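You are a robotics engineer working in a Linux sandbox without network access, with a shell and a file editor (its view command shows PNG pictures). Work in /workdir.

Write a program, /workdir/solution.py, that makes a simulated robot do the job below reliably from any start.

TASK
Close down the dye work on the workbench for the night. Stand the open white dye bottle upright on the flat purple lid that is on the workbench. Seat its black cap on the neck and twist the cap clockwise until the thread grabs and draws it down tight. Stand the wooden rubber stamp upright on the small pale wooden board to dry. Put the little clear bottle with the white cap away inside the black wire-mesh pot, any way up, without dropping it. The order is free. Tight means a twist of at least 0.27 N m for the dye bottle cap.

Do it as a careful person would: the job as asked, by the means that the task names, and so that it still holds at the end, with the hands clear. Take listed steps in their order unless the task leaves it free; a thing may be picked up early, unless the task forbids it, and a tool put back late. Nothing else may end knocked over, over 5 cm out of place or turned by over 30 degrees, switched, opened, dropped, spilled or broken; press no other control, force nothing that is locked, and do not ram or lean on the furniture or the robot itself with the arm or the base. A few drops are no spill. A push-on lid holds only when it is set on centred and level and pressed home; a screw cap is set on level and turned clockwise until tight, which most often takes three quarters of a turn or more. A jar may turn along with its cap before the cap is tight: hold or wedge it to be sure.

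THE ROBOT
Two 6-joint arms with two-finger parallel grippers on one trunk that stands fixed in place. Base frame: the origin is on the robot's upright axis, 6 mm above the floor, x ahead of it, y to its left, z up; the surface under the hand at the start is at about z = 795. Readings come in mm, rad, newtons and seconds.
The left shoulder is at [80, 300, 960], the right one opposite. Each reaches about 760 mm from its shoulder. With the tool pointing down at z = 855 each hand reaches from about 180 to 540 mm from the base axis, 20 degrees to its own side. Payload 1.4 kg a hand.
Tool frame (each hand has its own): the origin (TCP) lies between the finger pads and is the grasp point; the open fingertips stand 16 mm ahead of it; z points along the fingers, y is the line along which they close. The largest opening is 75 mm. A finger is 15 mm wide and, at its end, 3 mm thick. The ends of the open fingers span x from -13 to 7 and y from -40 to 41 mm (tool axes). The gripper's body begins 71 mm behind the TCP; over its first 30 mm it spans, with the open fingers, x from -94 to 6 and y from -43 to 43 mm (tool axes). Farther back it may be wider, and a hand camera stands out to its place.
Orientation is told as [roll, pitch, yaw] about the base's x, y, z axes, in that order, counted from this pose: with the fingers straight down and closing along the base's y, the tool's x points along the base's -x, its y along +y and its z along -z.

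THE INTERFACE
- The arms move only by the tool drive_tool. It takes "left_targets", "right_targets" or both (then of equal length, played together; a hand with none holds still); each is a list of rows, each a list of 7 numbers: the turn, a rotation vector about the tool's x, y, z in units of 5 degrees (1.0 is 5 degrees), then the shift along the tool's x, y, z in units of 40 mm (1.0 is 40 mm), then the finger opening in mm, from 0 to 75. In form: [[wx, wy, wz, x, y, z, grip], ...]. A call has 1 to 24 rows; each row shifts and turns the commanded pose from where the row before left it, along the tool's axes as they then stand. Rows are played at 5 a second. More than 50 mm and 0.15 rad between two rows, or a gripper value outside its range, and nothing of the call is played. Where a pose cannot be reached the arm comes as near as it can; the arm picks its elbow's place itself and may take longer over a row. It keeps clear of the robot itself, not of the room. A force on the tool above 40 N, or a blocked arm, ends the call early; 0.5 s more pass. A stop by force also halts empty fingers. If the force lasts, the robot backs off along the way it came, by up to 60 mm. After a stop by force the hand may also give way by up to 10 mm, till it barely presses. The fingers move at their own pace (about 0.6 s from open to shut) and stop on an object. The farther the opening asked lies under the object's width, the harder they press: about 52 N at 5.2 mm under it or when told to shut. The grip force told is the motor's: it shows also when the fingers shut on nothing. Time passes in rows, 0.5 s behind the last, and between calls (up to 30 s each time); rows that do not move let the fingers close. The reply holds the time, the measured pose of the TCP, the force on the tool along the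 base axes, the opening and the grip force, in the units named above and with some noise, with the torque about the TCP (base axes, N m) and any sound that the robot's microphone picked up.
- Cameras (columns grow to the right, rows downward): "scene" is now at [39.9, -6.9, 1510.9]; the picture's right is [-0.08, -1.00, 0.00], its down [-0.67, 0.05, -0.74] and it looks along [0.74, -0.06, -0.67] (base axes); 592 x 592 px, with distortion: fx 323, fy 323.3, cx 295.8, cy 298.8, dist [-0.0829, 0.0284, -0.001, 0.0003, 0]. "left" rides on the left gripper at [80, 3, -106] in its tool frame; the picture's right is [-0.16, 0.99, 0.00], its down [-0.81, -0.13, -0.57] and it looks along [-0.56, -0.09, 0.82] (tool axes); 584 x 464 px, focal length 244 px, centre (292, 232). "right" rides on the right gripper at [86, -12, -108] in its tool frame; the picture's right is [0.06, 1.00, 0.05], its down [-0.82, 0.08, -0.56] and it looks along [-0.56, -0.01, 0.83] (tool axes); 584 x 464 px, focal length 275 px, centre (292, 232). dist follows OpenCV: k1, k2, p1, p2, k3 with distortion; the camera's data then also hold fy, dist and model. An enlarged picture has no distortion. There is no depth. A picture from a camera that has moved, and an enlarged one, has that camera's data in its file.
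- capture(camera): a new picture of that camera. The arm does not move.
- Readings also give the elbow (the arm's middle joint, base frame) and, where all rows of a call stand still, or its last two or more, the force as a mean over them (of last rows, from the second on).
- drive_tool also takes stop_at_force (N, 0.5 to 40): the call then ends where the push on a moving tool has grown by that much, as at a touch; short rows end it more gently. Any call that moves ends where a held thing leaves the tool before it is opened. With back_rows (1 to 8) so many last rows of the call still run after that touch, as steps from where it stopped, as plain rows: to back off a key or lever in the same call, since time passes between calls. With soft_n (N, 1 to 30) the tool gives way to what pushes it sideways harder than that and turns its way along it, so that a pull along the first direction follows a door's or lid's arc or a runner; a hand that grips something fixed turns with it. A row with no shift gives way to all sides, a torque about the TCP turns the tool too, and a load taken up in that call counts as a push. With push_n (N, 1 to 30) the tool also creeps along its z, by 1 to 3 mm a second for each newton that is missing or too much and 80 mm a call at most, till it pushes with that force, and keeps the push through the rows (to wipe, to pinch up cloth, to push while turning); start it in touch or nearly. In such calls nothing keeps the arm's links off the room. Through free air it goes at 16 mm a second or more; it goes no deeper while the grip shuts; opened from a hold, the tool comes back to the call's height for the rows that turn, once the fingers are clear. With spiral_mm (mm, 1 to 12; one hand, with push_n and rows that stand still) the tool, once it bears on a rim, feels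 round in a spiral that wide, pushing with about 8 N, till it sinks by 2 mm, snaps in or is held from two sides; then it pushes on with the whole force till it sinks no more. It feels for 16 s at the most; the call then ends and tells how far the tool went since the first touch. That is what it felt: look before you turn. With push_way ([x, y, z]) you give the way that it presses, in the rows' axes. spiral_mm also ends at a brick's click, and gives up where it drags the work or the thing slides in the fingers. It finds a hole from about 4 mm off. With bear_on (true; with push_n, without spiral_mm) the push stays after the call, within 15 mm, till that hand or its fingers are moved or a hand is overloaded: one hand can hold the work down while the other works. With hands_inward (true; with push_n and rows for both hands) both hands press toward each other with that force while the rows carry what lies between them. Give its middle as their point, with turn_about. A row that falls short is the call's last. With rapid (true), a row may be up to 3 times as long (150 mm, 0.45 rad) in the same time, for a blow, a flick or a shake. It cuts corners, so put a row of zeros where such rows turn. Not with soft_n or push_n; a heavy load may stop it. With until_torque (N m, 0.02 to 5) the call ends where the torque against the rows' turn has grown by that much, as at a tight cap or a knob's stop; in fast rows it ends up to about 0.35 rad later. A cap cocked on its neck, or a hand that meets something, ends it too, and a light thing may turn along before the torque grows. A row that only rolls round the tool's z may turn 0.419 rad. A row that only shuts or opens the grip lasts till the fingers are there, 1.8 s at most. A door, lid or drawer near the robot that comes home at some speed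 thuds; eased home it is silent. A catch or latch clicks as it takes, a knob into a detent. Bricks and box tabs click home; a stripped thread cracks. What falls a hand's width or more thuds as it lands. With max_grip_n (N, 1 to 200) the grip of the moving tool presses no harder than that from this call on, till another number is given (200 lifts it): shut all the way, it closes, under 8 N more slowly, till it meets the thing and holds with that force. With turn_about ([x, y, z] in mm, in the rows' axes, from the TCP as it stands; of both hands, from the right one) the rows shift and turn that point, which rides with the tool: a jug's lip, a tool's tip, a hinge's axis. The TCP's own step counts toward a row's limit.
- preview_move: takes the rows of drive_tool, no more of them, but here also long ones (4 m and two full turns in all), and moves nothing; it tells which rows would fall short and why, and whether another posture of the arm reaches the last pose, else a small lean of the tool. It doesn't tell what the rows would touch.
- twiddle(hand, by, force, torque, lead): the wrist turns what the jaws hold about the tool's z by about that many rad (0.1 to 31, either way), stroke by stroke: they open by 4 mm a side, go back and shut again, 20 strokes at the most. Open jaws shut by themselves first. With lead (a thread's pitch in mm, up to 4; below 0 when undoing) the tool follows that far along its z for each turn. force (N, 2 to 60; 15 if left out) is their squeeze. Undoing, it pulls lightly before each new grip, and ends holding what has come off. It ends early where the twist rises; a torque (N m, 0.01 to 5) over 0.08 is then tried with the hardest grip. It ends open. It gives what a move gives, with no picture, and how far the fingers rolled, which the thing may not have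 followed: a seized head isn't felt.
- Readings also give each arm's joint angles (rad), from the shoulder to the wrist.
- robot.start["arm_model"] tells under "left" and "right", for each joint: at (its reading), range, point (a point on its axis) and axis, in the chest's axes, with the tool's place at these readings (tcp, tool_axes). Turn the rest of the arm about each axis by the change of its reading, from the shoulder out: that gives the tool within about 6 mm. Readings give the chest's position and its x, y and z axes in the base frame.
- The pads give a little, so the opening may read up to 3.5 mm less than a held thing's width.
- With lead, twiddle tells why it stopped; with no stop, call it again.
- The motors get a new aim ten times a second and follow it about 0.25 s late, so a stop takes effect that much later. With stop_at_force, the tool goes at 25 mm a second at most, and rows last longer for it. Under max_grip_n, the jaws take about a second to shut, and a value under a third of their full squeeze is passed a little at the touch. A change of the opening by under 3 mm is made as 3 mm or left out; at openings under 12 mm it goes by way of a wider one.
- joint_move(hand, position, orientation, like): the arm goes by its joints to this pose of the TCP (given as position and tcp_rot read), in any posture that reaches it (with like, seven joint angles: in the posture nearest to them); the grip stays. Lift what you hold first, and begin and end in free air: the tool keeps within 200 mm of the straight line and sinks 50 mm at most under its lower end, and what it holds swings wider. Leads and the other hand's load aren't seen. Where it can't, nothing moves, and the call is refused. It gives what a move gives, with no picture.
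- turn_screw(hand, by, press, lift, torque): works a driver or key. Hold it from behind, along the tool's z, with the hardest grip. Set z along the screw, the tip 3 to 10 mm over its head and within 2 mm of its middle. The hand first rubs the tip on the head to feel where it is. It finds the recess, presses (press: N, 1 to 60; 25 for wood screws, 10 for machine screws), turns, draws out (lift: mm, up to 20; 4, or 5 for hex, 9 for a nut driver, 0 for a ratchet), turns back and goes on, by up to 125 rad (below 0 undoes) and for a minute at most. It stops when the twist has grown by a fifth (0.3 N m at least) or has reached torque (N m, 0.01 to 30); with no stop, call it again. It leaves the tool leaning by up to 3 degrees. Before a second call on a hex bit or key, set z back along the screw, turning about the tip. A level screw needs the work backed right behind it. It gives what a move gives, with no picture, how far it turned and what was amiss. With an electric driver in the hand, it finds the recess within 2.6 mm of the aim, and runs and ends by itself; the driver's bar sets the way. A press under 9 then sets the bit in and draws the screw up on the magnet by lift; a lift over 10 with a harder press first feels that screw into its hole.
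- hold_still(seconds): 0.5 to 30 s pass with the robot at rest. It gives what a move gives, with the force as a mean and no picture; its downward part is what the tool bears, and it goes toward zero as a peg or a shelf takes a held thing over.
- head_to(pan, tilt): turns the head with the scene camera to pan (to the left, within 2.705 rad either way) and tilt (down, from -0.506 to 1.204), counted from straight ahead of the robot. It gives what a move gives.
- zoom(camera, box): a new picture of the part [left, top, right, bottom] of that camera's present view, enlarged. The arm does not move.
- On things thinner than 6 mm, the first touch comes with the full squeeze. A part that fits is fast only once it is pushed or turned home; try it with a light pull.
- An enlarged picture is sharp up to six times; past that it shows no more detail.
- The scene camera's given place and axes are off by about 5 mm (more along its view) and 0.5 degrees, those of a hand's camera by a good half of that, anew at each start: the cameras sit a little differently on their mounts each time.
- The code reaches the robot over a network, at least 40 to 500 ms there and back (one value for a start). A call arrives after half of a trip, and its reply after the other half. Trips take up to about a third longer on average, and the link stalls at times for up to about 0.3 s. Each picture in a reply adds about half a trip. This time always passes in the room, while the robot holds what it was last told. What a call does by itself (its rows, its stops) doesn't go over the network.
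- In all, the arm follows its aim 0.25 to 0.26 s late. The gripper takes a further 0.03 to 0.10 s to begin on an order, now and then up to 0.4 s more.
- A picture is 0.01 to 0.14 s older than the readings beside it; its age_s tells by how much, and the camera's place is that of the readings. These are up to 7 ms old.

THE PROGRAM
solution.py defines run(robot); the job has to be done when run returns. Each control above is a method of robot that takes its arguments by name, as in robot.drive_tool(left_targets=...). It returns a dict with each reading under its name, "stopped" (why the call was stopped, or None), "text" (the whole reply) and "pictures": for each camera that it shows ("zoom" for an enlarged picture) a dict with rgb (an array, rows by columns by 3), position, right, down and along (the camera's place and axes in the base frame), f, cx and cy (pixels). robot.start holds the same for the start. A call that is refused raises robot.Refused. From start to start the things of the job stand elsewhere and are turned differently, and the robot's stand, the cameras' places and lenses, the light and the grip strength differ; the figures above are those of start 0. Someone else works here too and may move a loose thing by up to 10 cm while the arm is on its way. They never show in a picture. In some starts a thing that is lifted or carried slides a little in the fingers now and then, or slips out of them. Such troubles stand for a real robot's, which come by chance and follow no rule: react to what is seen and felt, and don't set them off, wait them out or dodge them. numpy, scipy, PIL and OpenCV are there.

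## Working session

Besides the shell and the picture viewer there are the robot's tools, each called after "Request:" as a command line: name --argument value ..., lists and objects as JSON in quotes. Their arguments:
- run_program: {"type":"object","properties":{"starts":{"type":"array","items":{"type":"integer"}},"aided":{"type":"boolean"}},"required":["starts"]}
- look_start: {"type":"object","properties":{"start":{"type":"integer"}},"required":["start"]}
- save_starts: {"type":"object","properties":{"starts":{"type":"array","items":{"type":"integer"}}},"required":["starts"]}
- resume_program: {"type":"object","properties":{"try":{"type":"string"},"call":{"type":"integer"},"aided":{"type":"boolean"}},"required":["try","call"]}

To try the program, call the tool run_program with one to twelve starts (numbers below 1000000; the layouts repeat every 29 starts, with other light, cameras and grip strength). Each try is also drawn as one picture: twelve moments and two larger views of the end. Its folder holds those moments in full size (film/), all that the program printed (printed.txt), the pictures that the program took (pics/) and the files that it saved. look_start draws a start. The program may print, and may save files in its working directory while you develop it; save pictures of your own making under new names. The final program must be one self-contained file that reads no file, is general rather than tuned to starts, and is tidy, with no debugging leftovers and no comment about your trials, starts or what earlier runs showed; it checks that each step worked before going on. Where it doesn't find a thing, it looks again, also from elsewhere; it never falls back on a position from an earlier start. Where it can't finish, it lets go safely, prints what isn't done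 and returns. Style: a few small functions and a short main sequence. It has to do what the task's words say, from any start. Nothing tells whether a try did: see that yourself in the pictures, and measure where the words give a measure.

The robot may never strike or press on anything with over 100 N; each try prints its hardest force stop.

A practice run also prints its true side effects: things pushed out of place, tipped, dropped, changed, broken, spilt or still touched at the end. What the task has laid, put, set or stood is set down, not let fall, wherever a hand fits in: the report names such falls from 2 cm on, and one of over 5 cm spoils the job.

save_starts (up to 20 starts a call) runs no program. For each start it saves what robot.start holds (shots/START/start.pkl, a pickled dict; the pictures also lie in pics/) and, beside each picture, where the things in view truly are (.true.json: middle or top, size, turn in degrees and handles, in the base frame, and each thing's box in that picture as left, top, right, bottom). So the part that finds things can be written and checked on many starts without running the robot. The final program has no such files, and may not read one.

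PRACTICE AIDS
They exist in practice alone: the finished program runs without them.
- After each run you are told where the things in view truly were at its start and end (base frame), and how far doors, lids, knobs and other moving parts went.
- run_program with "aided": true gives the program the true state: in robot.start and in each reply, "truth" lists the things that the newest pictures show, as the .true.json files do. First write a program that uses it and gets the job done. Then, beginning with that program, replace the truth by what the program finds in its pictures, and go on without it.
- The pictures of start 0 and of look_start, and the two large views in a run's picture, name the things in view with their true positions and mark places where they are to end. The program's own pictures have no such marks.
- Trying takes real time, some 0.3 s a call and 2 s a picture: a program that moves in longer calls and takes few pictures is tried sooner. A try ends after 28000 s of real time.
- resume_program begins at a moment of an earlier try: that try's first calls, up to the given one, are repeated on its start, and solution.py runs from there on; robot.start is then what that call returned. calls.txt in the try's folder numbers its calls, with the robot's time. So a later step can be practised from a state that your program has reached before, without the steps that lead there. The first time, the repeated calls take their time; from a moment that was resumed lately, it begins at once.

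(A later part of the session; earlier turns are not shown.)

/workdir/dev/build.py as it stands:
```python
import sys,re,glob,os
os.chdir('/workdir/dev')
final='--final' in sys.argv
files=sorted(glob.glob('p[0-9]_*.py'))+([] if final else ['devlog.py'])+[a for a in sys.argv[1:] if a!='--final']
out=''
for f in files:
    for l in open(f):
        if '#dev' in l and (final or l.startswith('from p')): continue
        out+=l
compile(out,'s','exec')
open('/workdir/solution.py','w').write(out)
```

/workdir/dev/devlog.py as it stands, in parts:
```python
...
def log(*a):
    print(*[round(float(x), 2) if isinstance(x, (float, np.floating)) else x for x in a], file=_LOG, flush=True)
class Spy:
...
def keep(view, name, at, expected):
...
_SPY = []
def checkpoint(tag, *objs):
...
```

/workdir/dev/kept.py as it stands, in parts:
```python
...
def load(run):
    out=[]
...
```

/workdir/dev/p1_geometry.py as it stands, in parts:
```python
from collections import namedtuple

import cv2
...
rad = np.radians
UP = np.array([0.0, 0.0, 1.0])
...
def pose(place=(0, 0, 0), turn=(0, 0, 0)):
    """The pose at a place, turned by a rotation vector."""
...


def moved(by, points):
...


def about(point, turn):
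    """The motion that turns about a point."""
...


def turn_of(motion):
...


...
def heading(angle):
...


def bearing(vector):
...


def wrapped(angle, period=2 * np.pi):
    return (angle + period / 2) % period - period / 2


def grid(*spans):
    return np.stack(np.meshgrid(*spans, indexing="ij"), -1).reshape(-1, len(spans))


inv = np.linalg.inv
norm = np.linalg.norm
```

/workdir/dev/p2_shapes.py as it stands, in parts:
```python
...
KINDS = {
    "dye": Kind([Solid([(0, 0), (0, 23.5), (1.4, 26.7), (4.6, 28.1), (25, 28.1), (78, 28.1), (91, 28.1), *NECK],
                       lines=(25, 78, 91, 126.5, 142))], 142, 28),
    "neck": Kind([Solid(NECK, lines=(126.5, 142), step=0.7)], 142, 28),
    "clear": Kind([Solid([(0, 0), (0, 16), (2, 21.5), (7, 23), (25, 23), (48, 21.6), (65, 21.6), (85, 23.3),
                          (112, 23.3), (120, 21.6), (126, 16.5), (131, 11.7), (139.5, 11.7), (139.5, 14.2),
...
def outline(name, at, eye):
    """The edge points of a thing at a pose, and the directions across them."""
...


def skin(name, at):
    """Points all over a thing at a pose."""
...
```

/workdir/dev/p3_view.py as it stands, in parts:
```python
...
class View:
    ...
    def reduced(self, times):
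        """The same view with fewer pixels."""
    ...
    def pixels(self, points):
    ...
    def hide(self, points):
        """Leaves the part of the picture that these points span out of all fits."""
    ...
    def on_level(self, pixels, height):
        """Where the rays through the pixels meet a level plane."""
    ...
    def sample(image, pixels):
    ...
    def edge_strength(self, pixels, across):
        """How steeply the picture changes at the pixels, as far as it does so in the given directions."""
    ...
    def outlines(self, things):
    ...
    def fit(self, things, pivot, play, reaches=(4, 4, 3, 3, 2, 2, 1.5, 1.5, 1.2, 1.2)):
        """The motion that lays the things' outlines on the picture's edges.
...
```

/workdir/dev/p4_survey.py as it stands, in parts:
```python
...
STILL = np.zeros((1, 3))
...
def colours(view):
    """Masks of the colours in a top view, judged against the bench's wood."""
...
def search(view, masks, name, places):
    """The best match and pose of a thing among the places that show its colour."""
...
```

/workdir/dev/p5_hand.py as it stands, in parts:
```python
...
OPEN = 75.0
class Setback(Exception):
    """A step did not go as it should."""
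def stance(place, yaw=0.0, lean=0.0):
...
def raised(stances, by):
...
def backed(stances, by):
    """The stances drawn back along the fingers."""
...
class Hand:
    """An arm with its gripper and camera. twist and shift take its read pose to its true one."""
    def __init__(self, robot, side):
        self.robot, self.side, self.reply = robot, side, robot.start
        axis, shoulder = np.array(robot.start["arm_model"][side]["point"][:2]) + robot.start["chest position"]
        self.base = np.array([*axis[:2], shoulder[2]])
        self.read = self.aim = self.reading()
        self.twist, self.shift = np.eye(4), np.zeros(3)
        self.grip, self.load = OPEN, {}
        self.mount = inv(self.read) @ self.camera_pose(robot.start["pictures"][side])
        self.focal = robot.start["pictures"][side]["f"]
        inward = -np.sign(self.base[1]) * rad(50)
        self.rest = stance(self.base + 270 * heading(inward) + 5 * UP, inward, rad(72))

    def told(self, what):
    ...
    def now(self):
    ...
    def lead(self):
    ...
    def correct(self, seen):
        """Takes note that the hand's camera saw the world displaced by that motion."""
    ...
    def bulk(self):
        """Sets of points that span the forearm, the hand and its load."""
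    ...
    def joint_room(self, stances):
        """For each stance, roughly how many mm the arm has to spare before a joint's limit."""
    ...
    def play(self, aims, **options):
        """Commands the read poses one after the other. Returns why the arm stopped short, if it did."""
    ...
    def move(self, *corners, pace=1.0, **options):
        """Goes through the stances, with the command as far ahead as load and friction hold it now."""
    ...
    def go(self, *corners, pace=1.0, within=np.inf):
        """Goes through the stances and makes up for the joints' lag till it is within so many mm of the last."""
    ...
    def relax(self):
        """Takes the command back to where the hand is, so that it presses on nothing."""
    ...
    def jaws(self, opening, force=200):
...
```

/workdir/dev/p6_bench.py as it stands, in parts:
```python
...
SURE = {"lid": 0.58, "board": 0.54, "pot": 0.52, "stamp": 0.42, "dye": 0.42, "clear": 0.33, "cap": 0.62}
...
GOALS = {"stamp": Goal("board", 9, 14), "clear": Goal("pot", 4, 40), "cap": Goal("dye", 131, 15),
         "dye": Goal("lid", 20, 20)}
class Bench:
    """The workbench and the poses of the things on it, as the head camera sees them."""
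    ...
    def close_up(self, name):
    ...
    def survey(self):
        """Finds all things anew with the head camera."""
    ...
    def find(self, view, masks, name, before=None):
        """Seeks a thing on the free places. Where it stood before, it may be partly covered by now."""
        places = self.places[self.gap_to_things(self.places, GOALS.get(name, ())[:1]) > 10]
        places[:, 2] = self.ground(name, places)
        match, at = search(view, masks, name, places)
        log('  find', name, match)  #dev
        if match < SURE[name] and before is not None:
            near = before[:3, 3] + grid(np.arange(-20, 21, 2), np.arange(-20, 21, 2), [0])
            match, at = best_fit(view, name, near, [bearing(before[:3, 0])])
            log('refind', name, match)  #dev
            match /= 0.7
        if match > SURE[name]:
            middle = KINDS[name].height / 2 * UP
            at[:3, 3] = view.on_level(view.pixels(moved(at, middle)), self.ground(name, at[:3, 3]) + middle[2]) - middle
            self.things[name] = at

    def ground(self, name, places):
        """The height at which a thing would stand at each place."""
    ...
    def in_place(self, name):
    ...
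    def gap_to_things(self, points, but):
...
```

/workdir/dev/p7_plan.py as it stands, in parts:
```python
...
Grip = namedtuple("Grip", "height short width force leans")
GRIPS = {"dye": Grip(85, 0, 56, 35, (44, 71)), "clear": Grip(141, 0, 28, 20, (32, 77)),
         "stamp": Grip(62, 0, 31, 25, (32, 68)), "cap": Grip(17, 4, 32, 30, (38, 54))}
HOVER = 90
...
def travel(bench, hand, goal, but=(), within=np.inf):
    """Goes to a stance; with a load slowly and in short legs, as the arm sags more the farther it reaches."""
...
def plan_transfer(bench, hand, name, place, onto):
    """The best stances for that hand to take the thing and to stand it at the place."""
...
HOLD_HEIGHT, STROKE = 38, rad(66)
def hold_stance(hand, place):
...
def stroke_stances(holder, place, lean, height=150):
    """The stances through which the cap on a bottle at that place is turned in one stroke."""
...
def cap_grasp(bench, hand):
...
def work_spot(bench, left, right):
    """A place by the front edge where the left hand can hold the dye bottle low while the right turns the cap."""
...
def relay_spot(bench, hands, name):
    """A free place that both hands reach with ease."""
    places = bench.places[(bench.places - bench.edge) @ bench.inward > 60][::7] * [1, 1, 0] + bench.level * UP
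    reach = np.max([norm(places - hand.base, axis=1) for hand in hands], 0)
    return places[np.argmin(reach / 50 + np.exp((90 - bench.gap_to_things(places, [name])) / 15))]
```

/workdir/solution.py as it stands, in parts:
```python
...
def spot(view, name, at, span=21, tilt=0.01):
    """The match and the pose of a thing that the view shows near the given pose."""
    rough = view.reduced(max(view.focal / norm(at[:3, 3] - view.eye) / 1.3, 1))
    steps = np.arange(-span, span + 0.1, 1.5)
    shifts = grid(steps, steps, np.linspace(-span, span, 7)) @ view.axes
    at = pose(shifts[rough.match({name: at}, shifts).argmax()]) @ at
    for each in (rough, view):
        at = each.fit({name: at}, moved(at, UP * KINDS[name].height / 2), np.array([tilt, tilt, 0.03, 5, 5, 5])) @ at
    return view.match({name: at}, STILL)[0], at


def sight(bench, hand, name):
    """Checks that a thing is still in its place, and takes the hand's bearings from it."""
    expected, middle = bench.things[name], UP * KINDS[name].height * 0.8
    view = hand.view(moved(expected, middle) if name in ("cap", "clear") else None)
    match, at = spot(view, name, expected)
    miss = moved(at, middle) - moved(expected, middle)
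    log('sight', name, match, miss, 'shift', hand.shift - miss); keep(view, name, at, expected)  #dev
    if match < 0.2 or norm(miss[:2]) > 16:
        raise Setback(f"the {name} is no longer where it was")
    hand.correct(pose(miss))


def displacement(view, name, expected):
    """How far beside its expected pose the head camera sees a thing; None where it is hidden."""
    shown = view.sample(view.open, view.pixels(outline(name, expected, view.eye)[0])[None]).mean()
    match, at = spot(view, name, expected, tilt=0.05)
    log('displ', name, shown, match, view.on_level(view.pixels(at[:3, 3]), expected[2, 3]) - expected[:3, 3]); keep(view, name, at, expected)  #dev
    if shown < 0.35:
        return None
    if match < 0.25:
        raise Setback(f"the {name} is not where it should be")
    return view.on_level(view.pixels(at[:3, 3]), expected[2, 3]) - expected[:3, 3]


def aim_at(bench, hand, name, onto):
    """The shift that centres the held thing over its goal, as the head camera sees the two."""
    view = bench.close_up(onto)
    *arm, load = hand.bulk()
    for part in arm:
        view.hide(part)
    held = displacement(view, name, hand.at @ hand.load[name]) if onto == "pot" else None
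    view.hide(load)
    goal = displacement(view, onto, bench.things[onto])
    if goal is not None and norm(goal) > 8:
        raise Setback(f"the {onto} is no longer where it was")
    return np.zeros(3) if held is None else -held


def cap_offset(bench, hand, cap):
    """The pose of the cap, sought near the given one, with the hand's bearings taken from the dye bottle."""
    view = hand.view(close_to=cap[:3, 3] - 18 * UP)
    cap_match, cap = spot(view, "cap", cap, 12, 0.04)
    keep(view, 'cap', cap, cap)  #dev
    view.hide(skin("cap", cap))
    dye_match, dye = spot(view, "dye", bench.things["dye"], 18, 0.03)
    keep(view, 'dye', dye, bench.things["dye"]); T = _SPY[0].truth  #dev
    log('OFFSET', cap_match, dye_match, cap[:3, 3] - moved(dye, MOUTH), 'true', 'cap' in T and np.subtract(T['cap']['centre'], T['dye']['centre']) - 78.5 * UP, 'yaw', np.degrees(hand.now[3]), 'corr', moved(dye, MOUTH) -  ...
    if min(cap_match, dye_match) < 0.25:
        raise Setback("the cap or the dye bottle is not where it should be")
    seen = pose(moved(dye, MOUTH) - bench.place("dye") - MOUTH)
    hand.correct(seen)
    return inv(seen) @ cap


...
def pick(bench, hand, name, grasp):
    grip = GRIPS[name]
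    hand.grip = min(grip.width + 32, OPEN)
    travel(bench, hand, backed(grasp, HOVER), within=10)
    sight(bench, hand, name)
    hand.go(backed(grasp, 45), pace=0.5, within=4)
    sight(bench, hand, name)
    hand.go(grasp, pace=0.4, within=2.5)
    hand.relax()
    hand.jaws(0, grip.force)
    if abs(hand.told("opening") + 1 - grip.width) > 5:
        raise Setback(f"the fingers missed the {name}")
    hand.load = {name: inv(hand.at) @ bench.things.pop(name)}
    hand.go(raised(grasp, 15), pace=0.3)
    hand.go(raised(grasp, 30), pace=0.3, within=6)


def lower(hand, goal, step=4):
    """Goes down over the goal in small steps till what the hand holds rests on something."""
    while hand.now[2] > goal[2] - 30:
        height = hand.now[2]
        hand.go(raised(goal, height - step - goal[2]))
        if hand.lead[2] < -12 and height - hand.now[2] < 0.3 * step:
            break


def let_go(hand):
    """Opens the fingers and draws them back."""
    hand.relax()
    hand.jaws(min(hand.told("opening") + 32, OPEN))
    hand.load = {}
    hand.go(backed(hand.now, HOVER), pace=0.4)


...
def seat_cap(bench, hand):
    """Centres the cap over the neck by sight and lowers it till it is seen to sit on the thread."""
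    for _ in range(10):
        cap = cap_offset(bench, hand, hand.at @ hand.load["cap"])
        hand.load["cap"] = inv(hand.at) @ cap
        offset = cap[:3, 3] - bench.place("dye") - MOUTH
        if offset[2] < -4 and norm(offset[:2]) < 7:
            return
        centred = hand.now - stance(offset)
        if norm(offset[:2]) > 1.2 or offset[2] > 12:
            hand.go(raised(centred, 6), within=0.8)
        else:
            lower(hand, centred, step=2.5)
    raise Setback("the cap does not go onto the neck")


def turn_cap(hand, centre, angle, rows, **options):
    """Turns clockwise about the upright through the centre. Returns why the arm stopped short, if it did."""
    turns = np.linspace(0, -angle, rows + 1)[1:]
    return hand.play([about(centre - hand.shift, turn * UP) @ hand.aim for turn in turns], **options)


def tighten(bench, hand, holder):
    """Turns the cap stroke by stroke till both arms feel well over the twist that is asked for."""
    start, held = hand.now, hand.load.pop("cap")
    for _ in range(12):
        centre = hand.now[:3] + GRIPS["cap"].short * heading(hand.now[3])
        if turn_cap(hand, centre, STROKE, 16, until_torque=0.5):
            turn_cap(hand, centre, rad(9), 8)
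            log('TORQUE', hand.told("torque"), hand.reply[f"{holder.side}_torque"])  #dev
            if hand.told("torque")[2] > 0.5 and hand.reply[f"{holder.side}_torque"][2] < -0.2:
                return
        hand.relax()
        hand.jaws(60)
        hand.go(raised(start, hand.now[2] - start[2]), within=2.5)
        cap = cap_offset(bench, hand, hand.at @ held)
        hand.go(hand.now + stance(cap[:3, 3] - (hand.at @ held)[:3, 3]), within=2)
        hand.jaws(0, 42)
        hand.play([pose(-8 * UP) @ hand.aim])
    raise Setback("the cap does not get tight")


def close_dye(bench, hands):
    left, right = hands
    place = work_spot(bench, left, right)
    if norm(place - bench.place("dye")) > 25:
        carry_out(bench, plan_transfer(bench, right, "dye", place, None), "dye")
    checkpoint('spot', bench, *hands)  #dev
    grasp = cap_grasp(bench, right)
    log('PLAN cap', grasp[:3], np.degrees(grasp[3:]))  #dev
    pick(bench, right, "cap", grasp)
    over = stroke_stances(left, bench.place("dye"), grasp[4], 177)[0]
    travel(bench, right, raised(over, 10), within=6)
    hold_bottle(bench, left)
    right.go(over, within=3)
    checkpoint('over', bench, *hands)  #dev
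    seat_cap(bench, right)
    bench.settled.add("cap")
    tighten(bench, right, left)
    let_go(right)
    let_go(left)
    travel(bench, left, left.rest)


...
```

View /tmp/m.png

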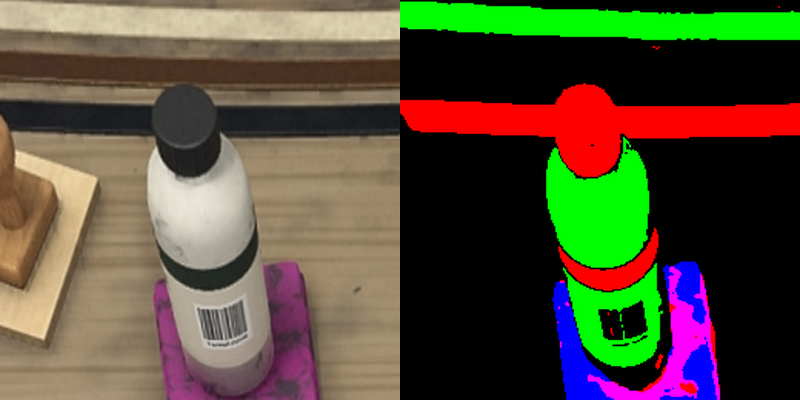

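```bash
cd /workdir/dev; python3 - <<'E'
def sub(f,a,b):
    s=open(f).read(); assert a in s,(f,a); open(f,'w').write(s.replace(a,b))
sub('p6_bench.py','''        places = self.places[self.gap_to_things(self.places, GOALS.get(name, ())[:1]) > 10]
        places[:, 2] = self.ground(name, places)
        match, at = search(view, masks, name, places)
''','''        places = self.places.copy()
        places[:, 2] = self.ground(name, places)
        match, at = search(view, masks, name, places[self.gap_to_things(places, GOALS.get(name, ())[:1]) > 10])
''')
sub('p1_geometry.py','''def wrapped(angle, period=2 * np.pi):
    return (angle + period / 2) % period - period / 2


''','')
sub('p1_geometry.py','from collections import namedtuple\n','from collections import Counter, namedtuple\nfrom contextlib import suppress\n')
sub('p7_plan.py','Grip(141, 0, 28','Grip(145, 0, 28')
sub('p7_plan.py','[::7] * [1, 1, 0] + bench.level * UP','[::7]')
sub('p5_hand.py','self.grip, self.load = OPEN, {}','self.grip, self.load, self.taken_at = OPEN, {}, None')
E
cat > p8_steps.py <<'E'
from p7_plan import *  #dev


# ------------------------------------------------------------------- looking

MOUTH = KINDS["dye"].height * UP


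def overview(bench, hand):
    """Looks over the bench with a hand's camera: to find how the hand truly lies, and any thing the head missed."""
    if not bench.things:
        raise Setback("none of the things is to be seen")
    toward = bearing(np.mean([at[:3, 3] for at in bench.things.values()], 0) - hand.base)
    travel(bench, hand, stance(hand.base * [1, 1, 0] + 320 * heading(toward) + (bench.level + 240) * UP, toward, rad(35)))
    hand.twist, hand.shift = np.eye(4), np.zeros(3)
    view = hand.view()
    points, across = (part[::5] for part in view.outlines(bench.things))
    turns = rad(grid(np.arange(-10, 10, 0.5), np.arange(-8, 8, 0.5), np.arange(-7.5, 8, 1.5))) @ view.axes
    turned = (points - view.eye) @ Rotation.from_rotvec(-turns).as_matrix() + view.eye
    strength = view.edge_strength(view.pixels(turned), across)
    seen = about(view.eye, turns[np.sum(strength / (strength + 0.03), 1).argmax()])
    for reaches in ((8, 8, 6, 6, 4, 4, 3, 3), (3, 2, 2, 1.5, 1.5, 1.2, 1.2)):
        things = {name: seen @ at for name, at in bench.things.items()}
        seen = view.fit(things, hand.at[:3, 3], np.repeat([0.05, 8], 3), reaches) @ seen
    hand.correct(seen)
    log('cal', hand.side, view.match({n: seen @ a for n, a in bench.things.items()}, STILL)[0], np.degrees(turn_of(hand.twist)), hand.shift)  #dev
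    for name in SURE:
        if name not in bench.things:
            view = hand.view()
            bench.find(view, colours(view), name)


def spot(view, name, at, span=21, tilt=0.01):
    """The match and the pose of a thing that the view shows near the given pose."""
    rough = view.reduced(max(view.focal / norm(skin(name, at).mean(0) - view.eye) / 1.3, 1))
    steps = np.arange(-span, span + 0.1, 1.5)
    shifts = grid(steps, steps, np.linspace(-span, span, 7)) @ view.axes
    at = pose(shifts[rough.match({name: at}, shifts).argmax()]) @ at
    for each in (rough, view):
        at = each.fit({name: at}, skin(name, at).mean(0), np.array([tilt, tilt, 0.03, 5, 5, 5])) @ at
    return view.match({name: at}, STILL)[0], at


def sight(bench, hand, name, limit):
    """Checks that a thing is within so many mm of its place, and takes the hand's bearings from it."""
    expected, middle = bench.things[name], UP * KINDS[name].height * 0.8
    view = hand.view(moved(expected, middle) if name in ("cap", "clear") else None)
    match, at = spot(view, name, expected)
    miss = moved(at, middle) - moved(expected, middle)
    log('sight', name, match, miss, 'shift', hand.shift - miss); keep(view, name, at, expected)  #dev
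    if match < min(SURE[name], 0.5) or norm(miss) > limit:
        raise Setback(f"the {name} is no longer where it was")
    hand.correct(pose(miss))


def displacement(view, name, expected):
    """How far beside its expected pose the head camera sees a thing; None where it is hidden."""
    shown = view.sample(view.open, view.pixels(outline(name, expected, view.eye)[0])[None]).mean()
    match, at = spot(view, name, expected, tilt=0.05)
    log('displ', name, shown, match, view.on_level(view.pixels(at[:3, 3]), expected[2, 3]) - expected[:3, 3]); keep(view, name, at, expected)  #dev
    if shown < 0.35:
        return None
    if match < 0.25:
        raise Setback(f"the {name} is not where it should be")
    return view.on_level(view.pixels(at[:3, 3]), expected[2, 3]) - expected[:3, 3]


def aim_at(bench, hand, name, onto):
    """The shift that centres the held thing over its goal, as the head camera sees the two."""
    view = bench.close_up(onto)
    *arm, load = hand.bulk()
    for part in arm:
        view.hide(part)
    held = displacement(view, name, hand.at @ hand.load[name]) if onto == "pot" else None
    view.hide(load)
    goal = displacement(view, onto, bench.things[onto])
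    if goal is not None and norm(goal) > 8:
        raise Setback(f"the {onto} is no longer where it was")
    return np.zeros(3) if held is None else -held


def cap_offset(bench, hand):
    """How far the held cap's rim is from the dye bottle's mouth. The hand takes its bearings from the bottle."""
    cap = hand.at @ hand.load["cap"]
    view = hand.view(close_to=cap[:3, 3] - 10 * UP)
    cap_match, cap = spot(view, "cap", cap, 12, 0.04)
    keep(view, 'cap', cap, cap)  #dev
    view.hide(skin("cap", cap))
    neck_match, neck = spot(view, "neck", bench.things["dye"], 18, 0.03)
    keep(view, 'neck', neck, bench.things["dye"]); T = _SPY[0].truth  #dev
    log('OFFSET', cap_match, neck_match, cap[:3, 3] - moved(neck, MOUTH), 'true', 'cap' in T and np.subtract(T['cap']['centre'], T['dye']['centre']) - 78.5 * UP, 'yaw', np.degrees(hand.now[3]), 'corr', moved(neck, MOUTH) - moved(bench.things["dye"], MOUTH))  #dev
    if min(cap_match, neck_match) < 0.3:
        raise Setback("the cap or the dye bottle is not where it should be")
    hand.load["cap"] = inv(hand.at) @ cap
    hand.correct(pose(moved(neck, MOUTH) - bench.place("dye") - MOUTH))
    return cap[:3, 3] - moved(neck, MOUTH)


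# ------------------------------------------------------------- moving things

def holds(hand, name):
    return abs(hand.told("opening") + 1.5 - GRIPS[name].width) < 5


def shut_on(hand, name, force):
    hand.relax()
    hand.jaws(0, force)
    if not holds(hand, name):
        raise Setback(f"the fingers missed the {name}")


def take_hold(bench, hand, name, grasp):
    """Closes in on a thing by sight and grips it."""
    hand.grip = min(GRIPS[name].width + 32, OPEN)
    travel(bench, hand, backed(grasp, HOVER), within=10)
    sight(bench, hand, name, 26)
    hand.go(backed(grasp, 45), pace=0.5, within=4)
    sight(bench, hand, name, 12)
    hand.go(grasp, pace=0.4, within=2.5)
    shut_on(hand, name, GRIPS[name].force)
    hand.load, hand.taken_at = {name: inv(hand.at) @ bench.things.pop(name)}, grasp


def pick(bench, hand, name, grasp):
    take_hold(bench, hand, name, grasp)
    hand.go(raised(grasp, 15), pace=0.3)
    hand.go(raised(grasp, 30), pace=0.3, within=6)


def lower(hand, goal, step=4):
    """Goes down over the goal in small steps till what the hand holds rests on something."""
    for _ in range(80):
        height = hand.now[2]
        hand.go(raised(goal, height - step - goal[2]))
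        if height < goal[2] - 30 or hand.lead[2] < -12 and height - hand.now[2] < 0.3 * step:
            break


def let_go(bench, hand):
    """Opens the fingers and draws them back."""
    hand.relax()
    hand.jaws(min(hand.told("opening") + 32, OPEN))
    bench.things.update({name: hand.at @ at for name, at in hand.load.items()})
    hand.load = {}
    hand.go(backed(hand.now, HOVER), pace=0.4)


def carry_out(bench, plan, name, onto=None):
    """Picks a thing up and sets it down as planned."""
    log('PLAN', name, onto, plan.cost, plan.hand.side, plan.grasp[:3], np.degrees(plan.grasp[3:]), plan.release[:3], np.degrees(plan.release[3:]))  #dev
    _, hand, grasp, release = plan
    pick(bench, hand, name, grasp)
    above = 125 if onto == "pot" else 35
    travel(bench, hand, raised(release, above), within=5)
    if not holds(hand, name):
        raise Setback(f"the {name} has slipped")
    if onto:
        release = release + stance(aim_at(bench, hand, name, onto))
        hand.go(raised(release, above - 5), within=4)
    lower(hand, release)
    log('lowered', hand.now[2] - release[2])  #dev
    if abs(hand.now[2] - release[2]) > 22:
        raise Setback(f"the {name} does not come to rest at the right height")
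    let_go(bench, hand)


def bring(bench, hands, name):
    """Stands a thing on or in its goal; if neither arm reaches both, at a place between the arms for now."""
    def best_plan(place, support):
        return min((plan_transfer(bench, hand, name, place, support) for hand in hands), key=lambda plan: plan.cost)

    onto, height, _ = GOALS[name]
    plan = best_plan(bench.place(onto) + height * UP, onto)
    if min(plan.hand.joint_room([plan.grasp, plan.release])) > 0:
        carry_out(bench, plan, name, onto)
    else:
        carry_out(bench, best_plan(relay_spot(bench, hands, name), None), name)


# ------------------------------------------------------------------- capping

def hold_bottle(bench, hand):
    hold = hold_stance(hand, bench.place("dye"))
    hand.grip = OPEN
    travel(bench, hand, backed(hold, HOVER) + stance(70 * UP, 0, rad(-28)), within=10)
    sight(bench, hand, "dye", 26)
    travel(bench, hand, backed(hold, 55), but=["dye"], within=3)
    hand.go(hold, pace=0.4, within=3)
    shut_on(hand, "dye", 200)


def seat_cap(bench, hand):
    """Centres the cap over the neck by sight and lowers it till it is seen to sit on the thread."""
    for _ in range(14):
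        offset = cap_offset(bench, hand)
        if offset[2] < -6 and norm(offset[:2]) < 7:
            bench.things["cap"] = hand.at @ hand.load.pop("cap")
            return
        centred = hand.now - stance(offset)
        if norm(offset[:2]) > 1.2 or offset[2] > 12:
            hand.go(raised(centred, 6), within=0.8)
        else:
            lower(hand, centred, step=2.5)
    raise Setback("the cap does not go onto the neck")


def turn_cap(hand, centre, angle, rows, **options):
    """Turns clockwise about the upright through the centre. Returns why the arm stopped short, if it did."""
    turns = np.linspace(0, -angle, rows + 1)[1:]
    return hand.play([about(centre - hand.shift, turn * UP) @ hand.aim for turn in turns], **options)


def tighten(bench, hand, holder):
    """Turns the cap stroke by stroke till both arms feel well over the twist that is asked for."""
    start = hand.now
    for _ in range(10):
        centre = hand.now[:3] + GRIPS["cap"].short * heading(hand.now[3])
        if turn_cap(hand, centre, STROKE, 16, until_torque=0.5):
            turn_cap(hand, centre, rad(9), 8)
            log('TORQUE', hand.told("torque").tolist(), hand.reply[f"{holder.side}_torque"], holder.told("torque").tolist())  #dev
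            if hand.told("torque")[2] > 0.5 and hand.reply[f"{holder.side}_torque"][2] < -0.2:
                return
        hand.relax()
        hand.jaws(60)
        hand.go(start, within=2.5)
        sight(bench, hand, "cap", 15)
        hand.go(start, within=2)
        shut_on(hand, "cap", 42)
        hand.play([pose(-8 * UP) @ hand.aim])
    raise Setback("the cap does not get tight")


def close_dye(bench, hands):
    """Screws the cap on; if the bottle is not where both hands can work on it, brings it there for now."""
    left, right = hands
    place = work_spot(bench, left, right)
    if norm(place - bench.place("dye")) > 25:
        return carry_out(bench, plan_transfer(bench, right, "dye", place, None), "dye")
    if bench.in_place("cap"):
        hold_bottle(bench, left)
        take_hold(bench, right, "cap", stroke_stances(left, bench.place("dye"), rad(44))[0])
    else:
        grasp = cap_grasp(bench, right)
        log('PLAN cap', grasp[:3], np.degrees(grasp[3:]))  #dev
        pick(bench, right, "cap", grasp)
        over = stroke_stances(left, bench.place("dye"), grasp[4], 177)[0]
        travel(bench, right, raised(over, 10), within=6)
        hold_bottle(bench, left)
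        right.go(over, within=3)
    checkpoint('over', bench, *hands)  #dev
    seat_cap(bench, right)
    tighten(bench, right, left)
    bench.tight = True
    let_go(bench, right)
    let_go(bench, left)
E
cat > job.py <<'E'


# ----------------------------------------------------------------------- job

def free_hand(bench, hand):
    """After a setback: sets the load down where it came from, lets go and draws back."""
    with suppress(Setback):
        if any(holds(hand, name) for name in hand.load):
            hand.go(raised(hand.now, 25), pace=0.3, within=6)
            travel(bench, hand, raised(hand.taken_at, 35), within=5)
    with suppress(Setback):
        if hand.load and hand.told("opening") > 10:
            lower(hand, raised(hand.now, -200))
    with suppress(Setback):
        if norm(hand.now - hand.rest) > 60:
            let_go(bench, hand)


def park(bench, hand):
    for _ in range(3):
        with suppress(Setback):
            if norm(hand.now - hand.rest) > 30:
                travel(bench, hand, hand.rest)


def undone(bench):
    return [name for name in GOALS if not (bench.tight if name == "cap" else bench.in_place(name))]


def run(robot):
    robot = Spy(robot)  #dev
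    bench, hands = Bench(robot), [Hand(robot, side) for side in ("left", "right")]
    for hand in hands:
        hand.move(raised(hand.now, 90), hand.rest)
    work(bench, hands)


def work(bench, hands, unsure=True):
    tries = Counter()
    while True:
        bench.survey()
        ready = [name for name in undone(bench) if tries[name] < 8 and (name != "dye" or bench.tight)]
        if not ready:
            break
        name = min(ready, key=lambda each: tries[each] // 3)
        tries[name] += 1
        checkpoint(f'{name}{tries[name]}', bench, *hands)  #dev
        try:
            for hand in hands if unsure else ():
                overview(bench, hand)
                park(bench, hand)
            close_dye(bench, hands) if name == "cap" else bring(bench, hands, name)
            unsure = False
        except Setback as setback:
            log('SETBACK', setback); [bench.robot.capture(camera=c) for c in ('left', 'right', 'scene')]  #dev
            print(f"Setback: {setback}")
            unsure = True
        for hand in sorted(hands, key=lambda each: len(each.load)):
            if unsure:
                free_hand(bench, hand)
            park(bench, hand)
    for name in undone(bench):
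        print(f"Not done: the {name} on the {GOALS[name].onto}")
E
python3 build.py job.py
```

```text
(no output)
```

Request:
run_program --starts '[3,4,7,8,10,27]' --aided true

```text
start 3: the program ran to its end; ended at 970 s after 583 calls; force stops 0; side effects: none; picture: runs/021_start3/film.png
truly, at the start (base frame, mm): small bottle middle [707.0, 345.0, 881.0], turned 160.0 degrees; pen pot middle [579.0, -345.0, 856.0], turned 29.0 degrees; dye bottle middle [713.0, -289.0, 878.0], turned 131.0 degrees; roller box lid middle [685.0, -34.0, 817.0], turned 0.0 degrees; rubber stamp middle [613.0, 290.0, 846.0], turned 158.0 degrees; test board middle [683.0, 90.0, 811.0], turned 61.0 degrees; dye bottle cap middle [668.0, -177.0, 814.0], turned 30.0 degrees; bottle cap middle [707.0, 345.0, 952.0], turned 160.0 degrees
truly, at the end (base frame, mm): small bottle middle [580.0, -342.0, 885.0], turned 88.0 degrees; pen pot middle [579.0, -345.0, 856.0], turned 29.0 degrees; dye bottle middle [541.0, -98.0, 878.0], turned 117.0 degrees; roller box lid middle [685.0, -34.0, 817.0], turned 0.0 degrees; rubber stamp middle [684.0, 86.0, 855.0], turned 144.0 degrees; test board middle [683.0, 90.0, 811.0], turned 61.0 degrees; dye bottle cap middle [541.0, -98.0, 945.0], turned 113.0 degrees; bottle cap middle [580.0, -342.0, 956.0], turned 88.0 degrees
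truly, parts that move: peg jaw turns from 0 (shut) to 27 (open) degrees: -0 at the start, -0 to -0 on the way, -0 at the end; peg jaw turns from 0 (shut) to 27 (open) degrees: -0 at the start, -0 to -0 on the way, -0 at the end; peg jaw turns from 0 (shut) to 27 (open) degrees: -0 at the start, -0 to -0 on the way, -0 at the end; roller box flap turns from 0 (shut) to 115 (open) degrees: -0 at the start, -0 to -0 on the way, -0 at the end; dye roller turns from 0 (shut) to 360 (open) degrees: -0 at the start, -0 to -0 on the way, -0 at the end; peg jaw turns from 0 (shut) to 27 (open) degrees: -0 at the start, -0 to -0 on the way, -0 at the end; buckle prong turns from 0 (shut) to 170 (open) degrees: -0 at the start, -0 to -0 on the way, -0 at the end
Setback: the cap is no longer where it was
Not done: the cap on the dye
Not done: the dye on the lid

start 4: the program ran to its end; ended at 510 s after 326 calls; force stops 0; side effects: none; picture: runs/021_start4/film.png
truly, at the start (base frame, mm): small bottle middle [675.0, 434.0, 884.0], turned 15.0 degrees; pen pot middle [585.0, -288.0, 858.0], turned -22.0 degrees; dye bottle middle [723.0, -169.0, 880.0], turned 72.0 degrees; roller box lid middle [669.0, 43.0, 819.0], turned 62.0 degrees; rubber stamp middle [550.0, 334.0, 848.0], turned 94.0 degrees; test board middle [701.0, 210.0, 814.0], turned -180.0 degrees; dye bottle cap middle [665.0, -121.0, 817.0], turned 6.0 degrees; bottle cap middle [675.0, 434.0, 955.0], turned 15.0 degrees
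truly, at the end (base frame, mm): small bottle middle [586.0, -284.0, 888.0], turned -58.0 degrees; pen pot middle [585.0, -288.0, 858.0], turned -22.0 degrees; dye bottle middle [674.0, 41.0, 900.0], turned 118.0 degrees; roller box lid middle [669.0, 43.0, 819.0], turned 62.0 degrees; rubber stamp middle [704.0, 211.0, 857.0], turned 81.0 degrees; test board middle [701.0, 210.0, 814.0], turned -180.0 degrees; bottle cap middle [586.0, -284.0, 959.0], turned -58.0 degrees; dye bottle cap middle [674.0, 41.0, 967.0], turned 140.0 degrees
truly, parts that move: peg jaw turns from 0 (shut) to 27 (open) degrees: -0 at the start, -0 to -0 on the way, -0 at the end; peg jaw turns from 0 (shut) to 27 (open) degrees: -0 at the start, -0 to -0 on the way, -0 at the end; dye roller turns from 0 (shut) to 360 (open) degrees: -0 at the start, -0 to -0 on the way, -0 at the end; peg jaw turns from 0 (shut) to 27 (open) degrees: -0 at the start, -0 to -0 on the way, -0 at the end; roller box flap turns from 0 (shut) to 115 (open) degrees: -0 at the start, -0 to -0 on the way, -0 at the end; peg jaw turns from 0 (shut) to 27 (open) degrees: -0 at the start, -0 to -0 on the way, -0 at the end

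start 7: the program ran to its end; ended at 588 s after 375 calls; force stops 0; side effects: none; picture: runs/021_start7/film.png
truly, at the start (base frame, mm): small bottle middle [711.0, 316.0, 868.0], turned -43.0 degrees; pen pot middle [658.0, -300.0, 843.0], turned 7.0 degrees; dye bottle middle [736.0, -88.0, 865.0], turned -108.0 degrees; roller box lid middle [605.0, 91.0, 804.0], turned -55.0 degrees; rubber stamp middle [606.0, 228.0, 833.0], turned 3.0 degrees; test board middle [713.0, 182.0, 798.0], turned 5.0 degrees; bottle cap middle [711.0, 316.0, 939.0], turned -43.0 degrees; dye bottle cap middle [631.0, -93.0, 801.0], turned 22.0 degrees
truly, at the end (base frame, mm): small bottle middle [652.0, -293.0, 872.0], turned -98.0 degrees; pen pot middle [658.0, -300.0, 843.0], turned 7.0 degrees; dye bottle middle [611.0, 92.0, 885.0], turned -99.0 degrees; roller box lid middle [605.0, 91.0, 804.0], turned -55.0 degrees; rubber stamp middle [714.0, 183.0, 842.0], turned -57.0 degrees; test board middle [713.0, 182.0, 798.0], turned 5.0 degrees; dye bottle cap middle [611.0, 92.0, 951.0], turned -157.0 degrees
truly, parts that move: roller box flap turns from 0 (shut) to 115 (open) degrees: -0 at the start, -0 to -0 on the way, -0 at the end; dye roller turns from 0 (shut) to 360 (open) degrees: -0 at the start, -0 to -0 on the way, -0 at the end
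Setback: the fingers missed the clear

start 8: the program ran to its end; ended at 993 s after 522 calls; force stops 0; side effects: none; picture: runs/021_start8/film.png
truly, at the start (base frame, mm): small bottle middle [730.0, 344.0, 872.0], turned 48.0 degrees; pen pot middle [724.0, -246.0, 847.0], turned -54.0 degrees; dye bottle middle [743.0, -120.0, 869.0], turned -67.0 degrees; roller box lid middle [634.0, 22.0, 808.0], turned -18.0 degrees; rubber stamp middle [671.0, 249.0, 837.0], turned 94.0 degrees; test board middle [705.0, 154.0, 802.0], turned -102.0 degrees; dye bottle cap middle [627.0, -113.0, 805.0], turned 42.0 degrees; bottle cap middle [730.0, 344.0, 943.0], turned 48.0 degrees
truly, at the end (base frame, mm): small bottle middle [572.0, 235.0, 872.0], turned 35.0 degrees; pen pot middle [724.0, -246.0, 847.0], turned -54.0 degrees; dye bottle middle [634.0, 24.0, 889.0], turned -19.0 degrees; roller box lid middle [634.0, 22.0, 808.0], turned -18.0 degrees; rubber stamp middle [709.0, 156.0, 846.0], turned 21.0 degrees; test board middle [705.0, 154.0, 802.0], turned -102.0 degrees; bottle cap middle [572.0, 235.0, 943.0], turned 35.0 degrees; dye bottle cap middle [634.0, 24.0, 956.0], turned -112.0 degrees
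truly, parts that move: roller box flap turns from 0 (shut) to 115 (open) degrees: -0 at the start, -0 to -0 on the way, -0 at the end; dye roller turns from 0 (shut) to 360 (open) degrees: -0 at the start, -0 to -0 on the way, -0 at the end; peg jaw turns from 0 (shut) to 27 (open) degrees: -0 at the start, -0 to -0 on the way, -0 at the end; peg jaw turns from 0 (shut) to 27 (open) degrees: -0 at the start, -0 to -0 on the way, -0 at the end; peg jaw turns from 0 (shut) to 27 (open) degrees: -0 at the start, -0 to -0 on the way, -0 at the end; desk fan vanes turns from 0 (shut) to 180 (open) degrees: 0 at the start, 0 to 0 on the way, 0 at the end
Setback: the fingers missed the clear
Setback: the fingers missed the clear
Setback: the fingers missed the clear
Setback: the right arm was stopped: out of reach
Setback: the fingers missed the clear
Setback: the right arm was stopped: out of reach
Setback: the clear does not come to rest at the right height
Not done: the clear on the pot

start 10: the program crashed; ended at 288 s after 180 calls; force stops 0; side effects: none; picture: runs/021_start10/film.png
truly, at the start (base frame, mm): small bottle middle [729.0, 222.0, 868.0], turned -78.0 degrees; pen pot middle [541.0, -408.0, 843.0], turned 61.0 degrees; dye bottle middle [642.0, -400.0, 865.0], turned -173.0 degrees; roller box lid middle [662.0, -113.0, 804.0], turned -100.0 degrees; rubber stamp middle [582.0, 177.0, 833.0], turned -79.0 degrees; test board middle [715.0, 20.0, 798.0], turned 172.0 degrees; dye bottle cap middle [580.0, -224.0, 801.0], turned 0.0 degrees; bottle cap middle [729.0, 222.0, 939.0], turned -78.0 degrees
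truly, at the end (base frame, mm): small bottle middle [548.0, -407.0, 872.0], turned -143.0 degrees; pen pot middle [541.0, -408.0, 843.0], turned 61.0 degrees; dye bottle middle [642.0, -400.0, 865.0], turned -173.0 degrees; roller box lid middle [662.0, -113.0, 804.0], turned -100.0 degrees; rubber stamp middle [717.0, 27.0, 842.0], turned -95.0 degrees; test board middle [715.0, 20.0, 798.0], turned 172.0 degrees
truly, parts that move: dye roller turns from 0 (shut) to 360 (open) degrees: -0 at the start, -0 to -0 on the way, -0 at the end; peg jaw turns from 0 (shut) to 27 (open) degrees: -0 at the start, -0 to -0 on the way, -0 at the end; roller box flap turns from 0 (shut) to 115 (open) degrees: -0 at the start, -0 to -0 on the way, -0 at the end; peg jaw turns from 0 (shut) to 27 (open) degrees: -0 at the start, -0 to -0 on the way, -0 at the end; peg jaw turns from 0 (shut) to 27 (open) degrees: -0 at the start, -0 to -0 on the way, -0 at the end; peg jaw turns from 0 (shut) to 27 (open) degrees: -0 at the start, -0 to -0 on the way, -0 at the end
Setback: the dye is no longer where it was
Setback: the right arm was stopped: out of reach
Traceback (most recent call last):
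  File "solution.py", line 1037, in run
    work(bench, hands)
    ~~~~^^^^^^^^^^^^^^
  File "solution.py", line 1063, in work
    park(bench, hand)
    ~~~~^^^^^^^^^^^^^
  File "solution.py", line 1025, in park
    travel(bench, hand, hand.rest)
    ~~~~~~^^^^^^^^^^^^^^^^^^^^^^^^
  File "solution.py", line 634, in travel
    hand.go(*last, within=within)
    ~~~~~~~^^^^^^^^^^^^^^^^^^^^^^
  File "solution.py", line 466, in go
    stopped = self.move(*corners, pace=pace)
  File "solution.py", line 461, in move
    return self.play(pose(-self.shift) @ poses_of(stances) @ lead, **options)
           ~~~~~~~~~^^^^^^^^^^^^^^^^^^^^^^^^^^^^^^^^^^^^^^^^^^^^^^^^^^^^^^^^^
  File "solution.py", line 447, in play
    self.reply = self.robot.drive_tool(**{f"{self.side}_targets": rows}, **options)
                 ~~~~~~~~~~~~~~~~~~~~~^^^^^^^^^^^^^^^^^^^^^^^^^^^^^^^^^^^^^^^^^^^^^
  File "solution.py", line 971, in call
    r = getattr(s._r, name)(**k); s.n += 1
Refused: row 1 steps farther than a row can; nothing moved

start 27: the program ran to its end; ended at 667 s after 378 calls; force stops 0; side effects: none; picture: runs/021_start27/film.png
truly, at the start (base frame, mm): small bottle middle [759.0, 240.0, 883.0], turned -125.0 degrees; pen pot middle [554.0, -366.0, 857.0], turned -15.0 degrees; dye bottle middle [730.0, -344.0, 879.0], turned 126.0 degrees; roller box lid middle [691.0, -96.0, 818.0], turned 83.0 degrees; rubber stamp middle [561.0, 161.0, 847.0], turned 21.0 degrees; test board middle [693.0, 38.0, 813.0], turned -132.0 degrees; dye bottle cap middle [626.0, -212.0, 816.0], turned 55.0 degrees; bottle cap middle [759.0, 240.0, 954.0], turned -125.0 degrees
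truly, at the end (base frame, mm): small bottle middle [550.0, -364.0, 887.0], turned 176.0 degrees; pen pot middle [554.0, -366.0, 857.0], turned -15.0 degrees; dye bottle middle [686.0, -89.0, 899.0], turned -130.0 degrees; roller box lid middle [691.0, -96.0, 818.0], turned 83.0 degrees; rubber stamp middle [698.0, 43.0, 856.0], turned -39.0 degrees; test board middle [693.0, 38.0, 813.0], turned -132.0 degrees; bottle cap middle [550.0, -364.0, 958.0], turned 176.0 degrees
truly, parts that move: roller box flap turns from 0 (shut) to 115 (open) degrees: -0 at the start, -0 to -0 on the way, -0 at the end; dye roller turns from 0 (shut) to 360 (open) degrees: -0 at the start, -0 to -0 on the way, -0 at the end; peg jaw turns from 0 (shut) to 27 (open) degrees: -0 at the start, -0 to -0 on the way, -0 at the end; peg jaw turns from 0 (shut) to 27 (open) degrees: -0 at the start, -0 to -0 on the way, -0 at the end
```

```bash
cd /workdir; dev/lg 021_start3 "^(TORQUE|SETBACK|CHECK)" 150 | tail -n +4| head -30; dev/lg 021_start3 "^(sight cap|OFFSET|SETB)" 150 | head -20 | tail -12
```

```text
CHECKPOINT cap1 147
CHECKPOINT cap2 197
CHECKPOINT over 226
SETBACK the cap is no longer where it was
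CHECKPOINT cap3 315
CHECKPOINT cap4 364
CHECKPOINT cap5 407
CHECKPOINT cap6 450
CHECKPOINT cap7 494
CHECKPOINT cap8 541
sight cap 0.86 [1.4 -6.3 -2.3] shift [-6.4 5.1 3.2]
sight cap 0.81 [-0.6 0.2 2. ] shift [-5.7 4.9 1.2]
OFFSET 0.86 0.63 [-1.2 -0.3 19.1] true [-3. -1. 19.5] yaw 69.72 corr [1.4 1.6 2.8]
OFFSET 0.77 0.64 [-2. -1.9 3.3] true [-3. 0. 3.5] yaw 69.48 corr [1.1 -1.4 0.6]
OFFSET 0.88 0.65 [0.6 1.7 8.2] true [-1. 2. 8.5] yaw 69.62 corr [-0.6 1. -0.4]
OFFSET 0.86 0.64 [-0.2 0.8 6.9] true [-1. 1. 6.5] yaw 69.57 corr [0.8 -1.7 0.2]
OFFSET 0.75 0.67 [-2. -1.2 -8.8] true [-1. 2. -8.5] yaw 69.44 corr [-0.8 1.2 -0.3]
sight cap 0.76 [3.6 -0.5 -1. ] shift [-11.3 4.7 -0.8]
sight cap 0.67 [1.4 -3.1 -0. ] shift [-12.7 7.8 -0.8]
sight cap 0.59 [1.1 0.5 -0.8] shift [-13.8 7.3 0. ]
sight cap 0.47 [0.3 -0.7 -0.4] shift [-14.1 8. 0.5]
SETBACK the cap is no longer where it was
```

```bash
cd /workdir; for s in 7 8; do dev/lg 021_start$s "^(cal|PLAN clear|sight clear|SETB|displ (clear|pot))|grip_n': 20\}" 130 | sed 's/F \[.*T \[[^]]*\]//' | head -34; echo; done
```

```text
cal left 0.63 [-1.8 2.7 1.6] [-6.4 12.8 -6.7]
cal right 0.65 [-0.3 0.4 -1.2] [-2.2 19.3 -3.1]
PLAN clear None 0.01 left [704.5 331.4 938.7] [2.8 53. ] [541.6 271.9 938.7] [-3.3 53. ]
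sight clear 0.56 [0. 5.4 8.9] shift [-3. 5.6 -11.4]
sight clear 0.54 [1. 0.6 0.1] shift [-3.9 5. -11.4]
 #51 t97.1 l n4 [708.8 326.8 951.2] [-4.2 -55.6 5.7]  g 28.1 19.4 {'max_grip_n': 20} 
PLAN clear pot 16.24 right [543.6 275.8 938.7] [50. 74.] [653.1 -283. 942.7] [1.6 74. ]
sight clear 0.65 [-0.1 1.6 4.7] shift [-2.1 17.7 -7.7]
sight clear 0.62 [1.3 2.4 1. ] shift [-3.4 15.3 -8.8]
 #83 t146.0 r n4 [547.1 257.8 934.1] [4.1 -73. 45.1]  g 38.6 16.4 {'max_grip_n': 20} 
SETBACK the fingers missed the clear
cal left 0.65 [-1.8 2.6 1.5] [-6. 12.4 -7.6]
cal right 0.68 [-0.2 0.3 -1.1] [-2.2 20.6 -3.4]
PLAN clear pot 7.59 right [541.8 275. 938.7] [50. 74.] [653.1 -282.9 942.7] [1.6 74. ]
sight clear 0.66 [-0.3 2.6 4.2] shift [-1.8 18. -7.6]
sight clear 0.63 [0.7 1.7 0.9] shift [-2.5 16.3 -8.5]
 #106 t185.1 r n4 [544.4 258.8 943.3] [2.8 -74.1 46.8]  g 28.1 19.7 {'max_grip_n': 20} 
displ clear 0.37 0.32 [11.7 -3.3 0. ]
displ pot 0.91 0.74 [0.2 0.3 0. ]

cal left 0.63 [0. 0.6 0.8] [2.9 -8.2 -0.7]
cal right 0.74 [-1. 1.3 2. ] [5.7 -2.8 5.5]
PLAN clear None 0.09 left [730.8 338. 947.2] [3.3 59. ] [574.7 239. 947.2] [-6.7 59. ]
sight clear 0.56 [1. 0.4 2.4] shift [2.9 -8.7 -2.4]
sight clear 0.57 [-0. -0.6 0.1] shift [3. -8.2 -2.5]
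 #56 t124.1 l n4 [726.6 346.3 952.1] [-1.5 -59.6 4.9]  g 27.9 16.1 {'max_grip_n': 20} 
PLAN clear pot 155.73 right [580.4 240.2 947.2] [46.1 74. ] [730.1 -252.3 951.2] [4.1 74. ]
sight clear 0.6 [2.1 -1.2 5.6] shift [3.5 -1.5 -0.1]
sight clear 0.5 [-0.1 1.5 0.6] shift [3.6 -3. -0.7]
 #90 t187.0 r n4 [573.2 238.7 932.2] [-8.2 -73.3 53.6]  g 42.5 16.2 {'max_grip_n': 20} 
SETBACK the fingers missed the clear
cal left 0.65 [-0.1 0.5 0.7] [1.8 -9.1 -1.5]
cal right 0.65 [-0.9 1.2 1.9] [4.8 -2.3 4.8]
PLAN clear pot 119.12 right [579.6 238.9 947.2] [46. 74.] [730. -252.3 951.2] [4.1 74. ]
sight clear 0.6 [2.1 -0.4 5. ] shift [2.7 -1.9 -0.2]
sight clear 0.5 [1.9 3.9 1.2] shift [0.9 -5.8 -1.4]
 #120 t242.0 r n4 [572.9 238.4 939.6] [-7. -74. 52.5]  g 42.5 16.1 {'max_grip_n': 20} 
SETBACK the fingers missed the clear
cal left 0.65 [-0. 0.5 0.8] [2.1 -8.3 -1.7]
cal right 0.66 [-0.8 1.2 1.9] [4.2 -2.1 4.7]
PLAN clear pot 20.8 right [577.6 237.8 947.2] [46.1 74. ] [730.1 -252.3 951.2] [4.1 74. ]
sight clear 0.61 [11.3 -4.1 0.3] shift [3.6 -1.5 -0.3]
sight clear 0.53 [1. 1.6 0.8] shift [2.6 -3. -1.1]
 #349 t668.7 r n4 [570.1 241.2 938.9] [-7.3 -74.9 53.4]  g 38.4 16.5 {'max_grip_n': 20} 
SETBACK the fingers missed the clear
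cal left 0.62 [0.1 0.6 0.9] [3.4 -8.3 -2. ]
cal right 0.6 [-0.6 0.8 1.7] [3.2 -1.6 -0.1]
PLAN clear pot 138.14 right [577.3 237.6 947.2] [46.1 74. ] [730.1 -252.3 951.2] [4.1 74. ]
sight clear 0.63 [1.5 0.4 1.1] shift [1.7 -2.1 -1.3]
sight clear 0.52 [-0.1 1.3 0.2] shift [1.8 -3.4 -1.4]
 #372 t715.4 r n4 [573.3 241.4 950.6] [-5.6 -74.7 51.5]  g 28.5 16.4 {'max_grip_n': 20} 
SETBACK the right arm was stopped: out of reach
cal left 0.65 [0.1 0.5 0.8] [3.3 -7.5 -2.1]
cal right 0.61 [-0.6 0.8 1.7] [3.4 -1.4 0.4]
```

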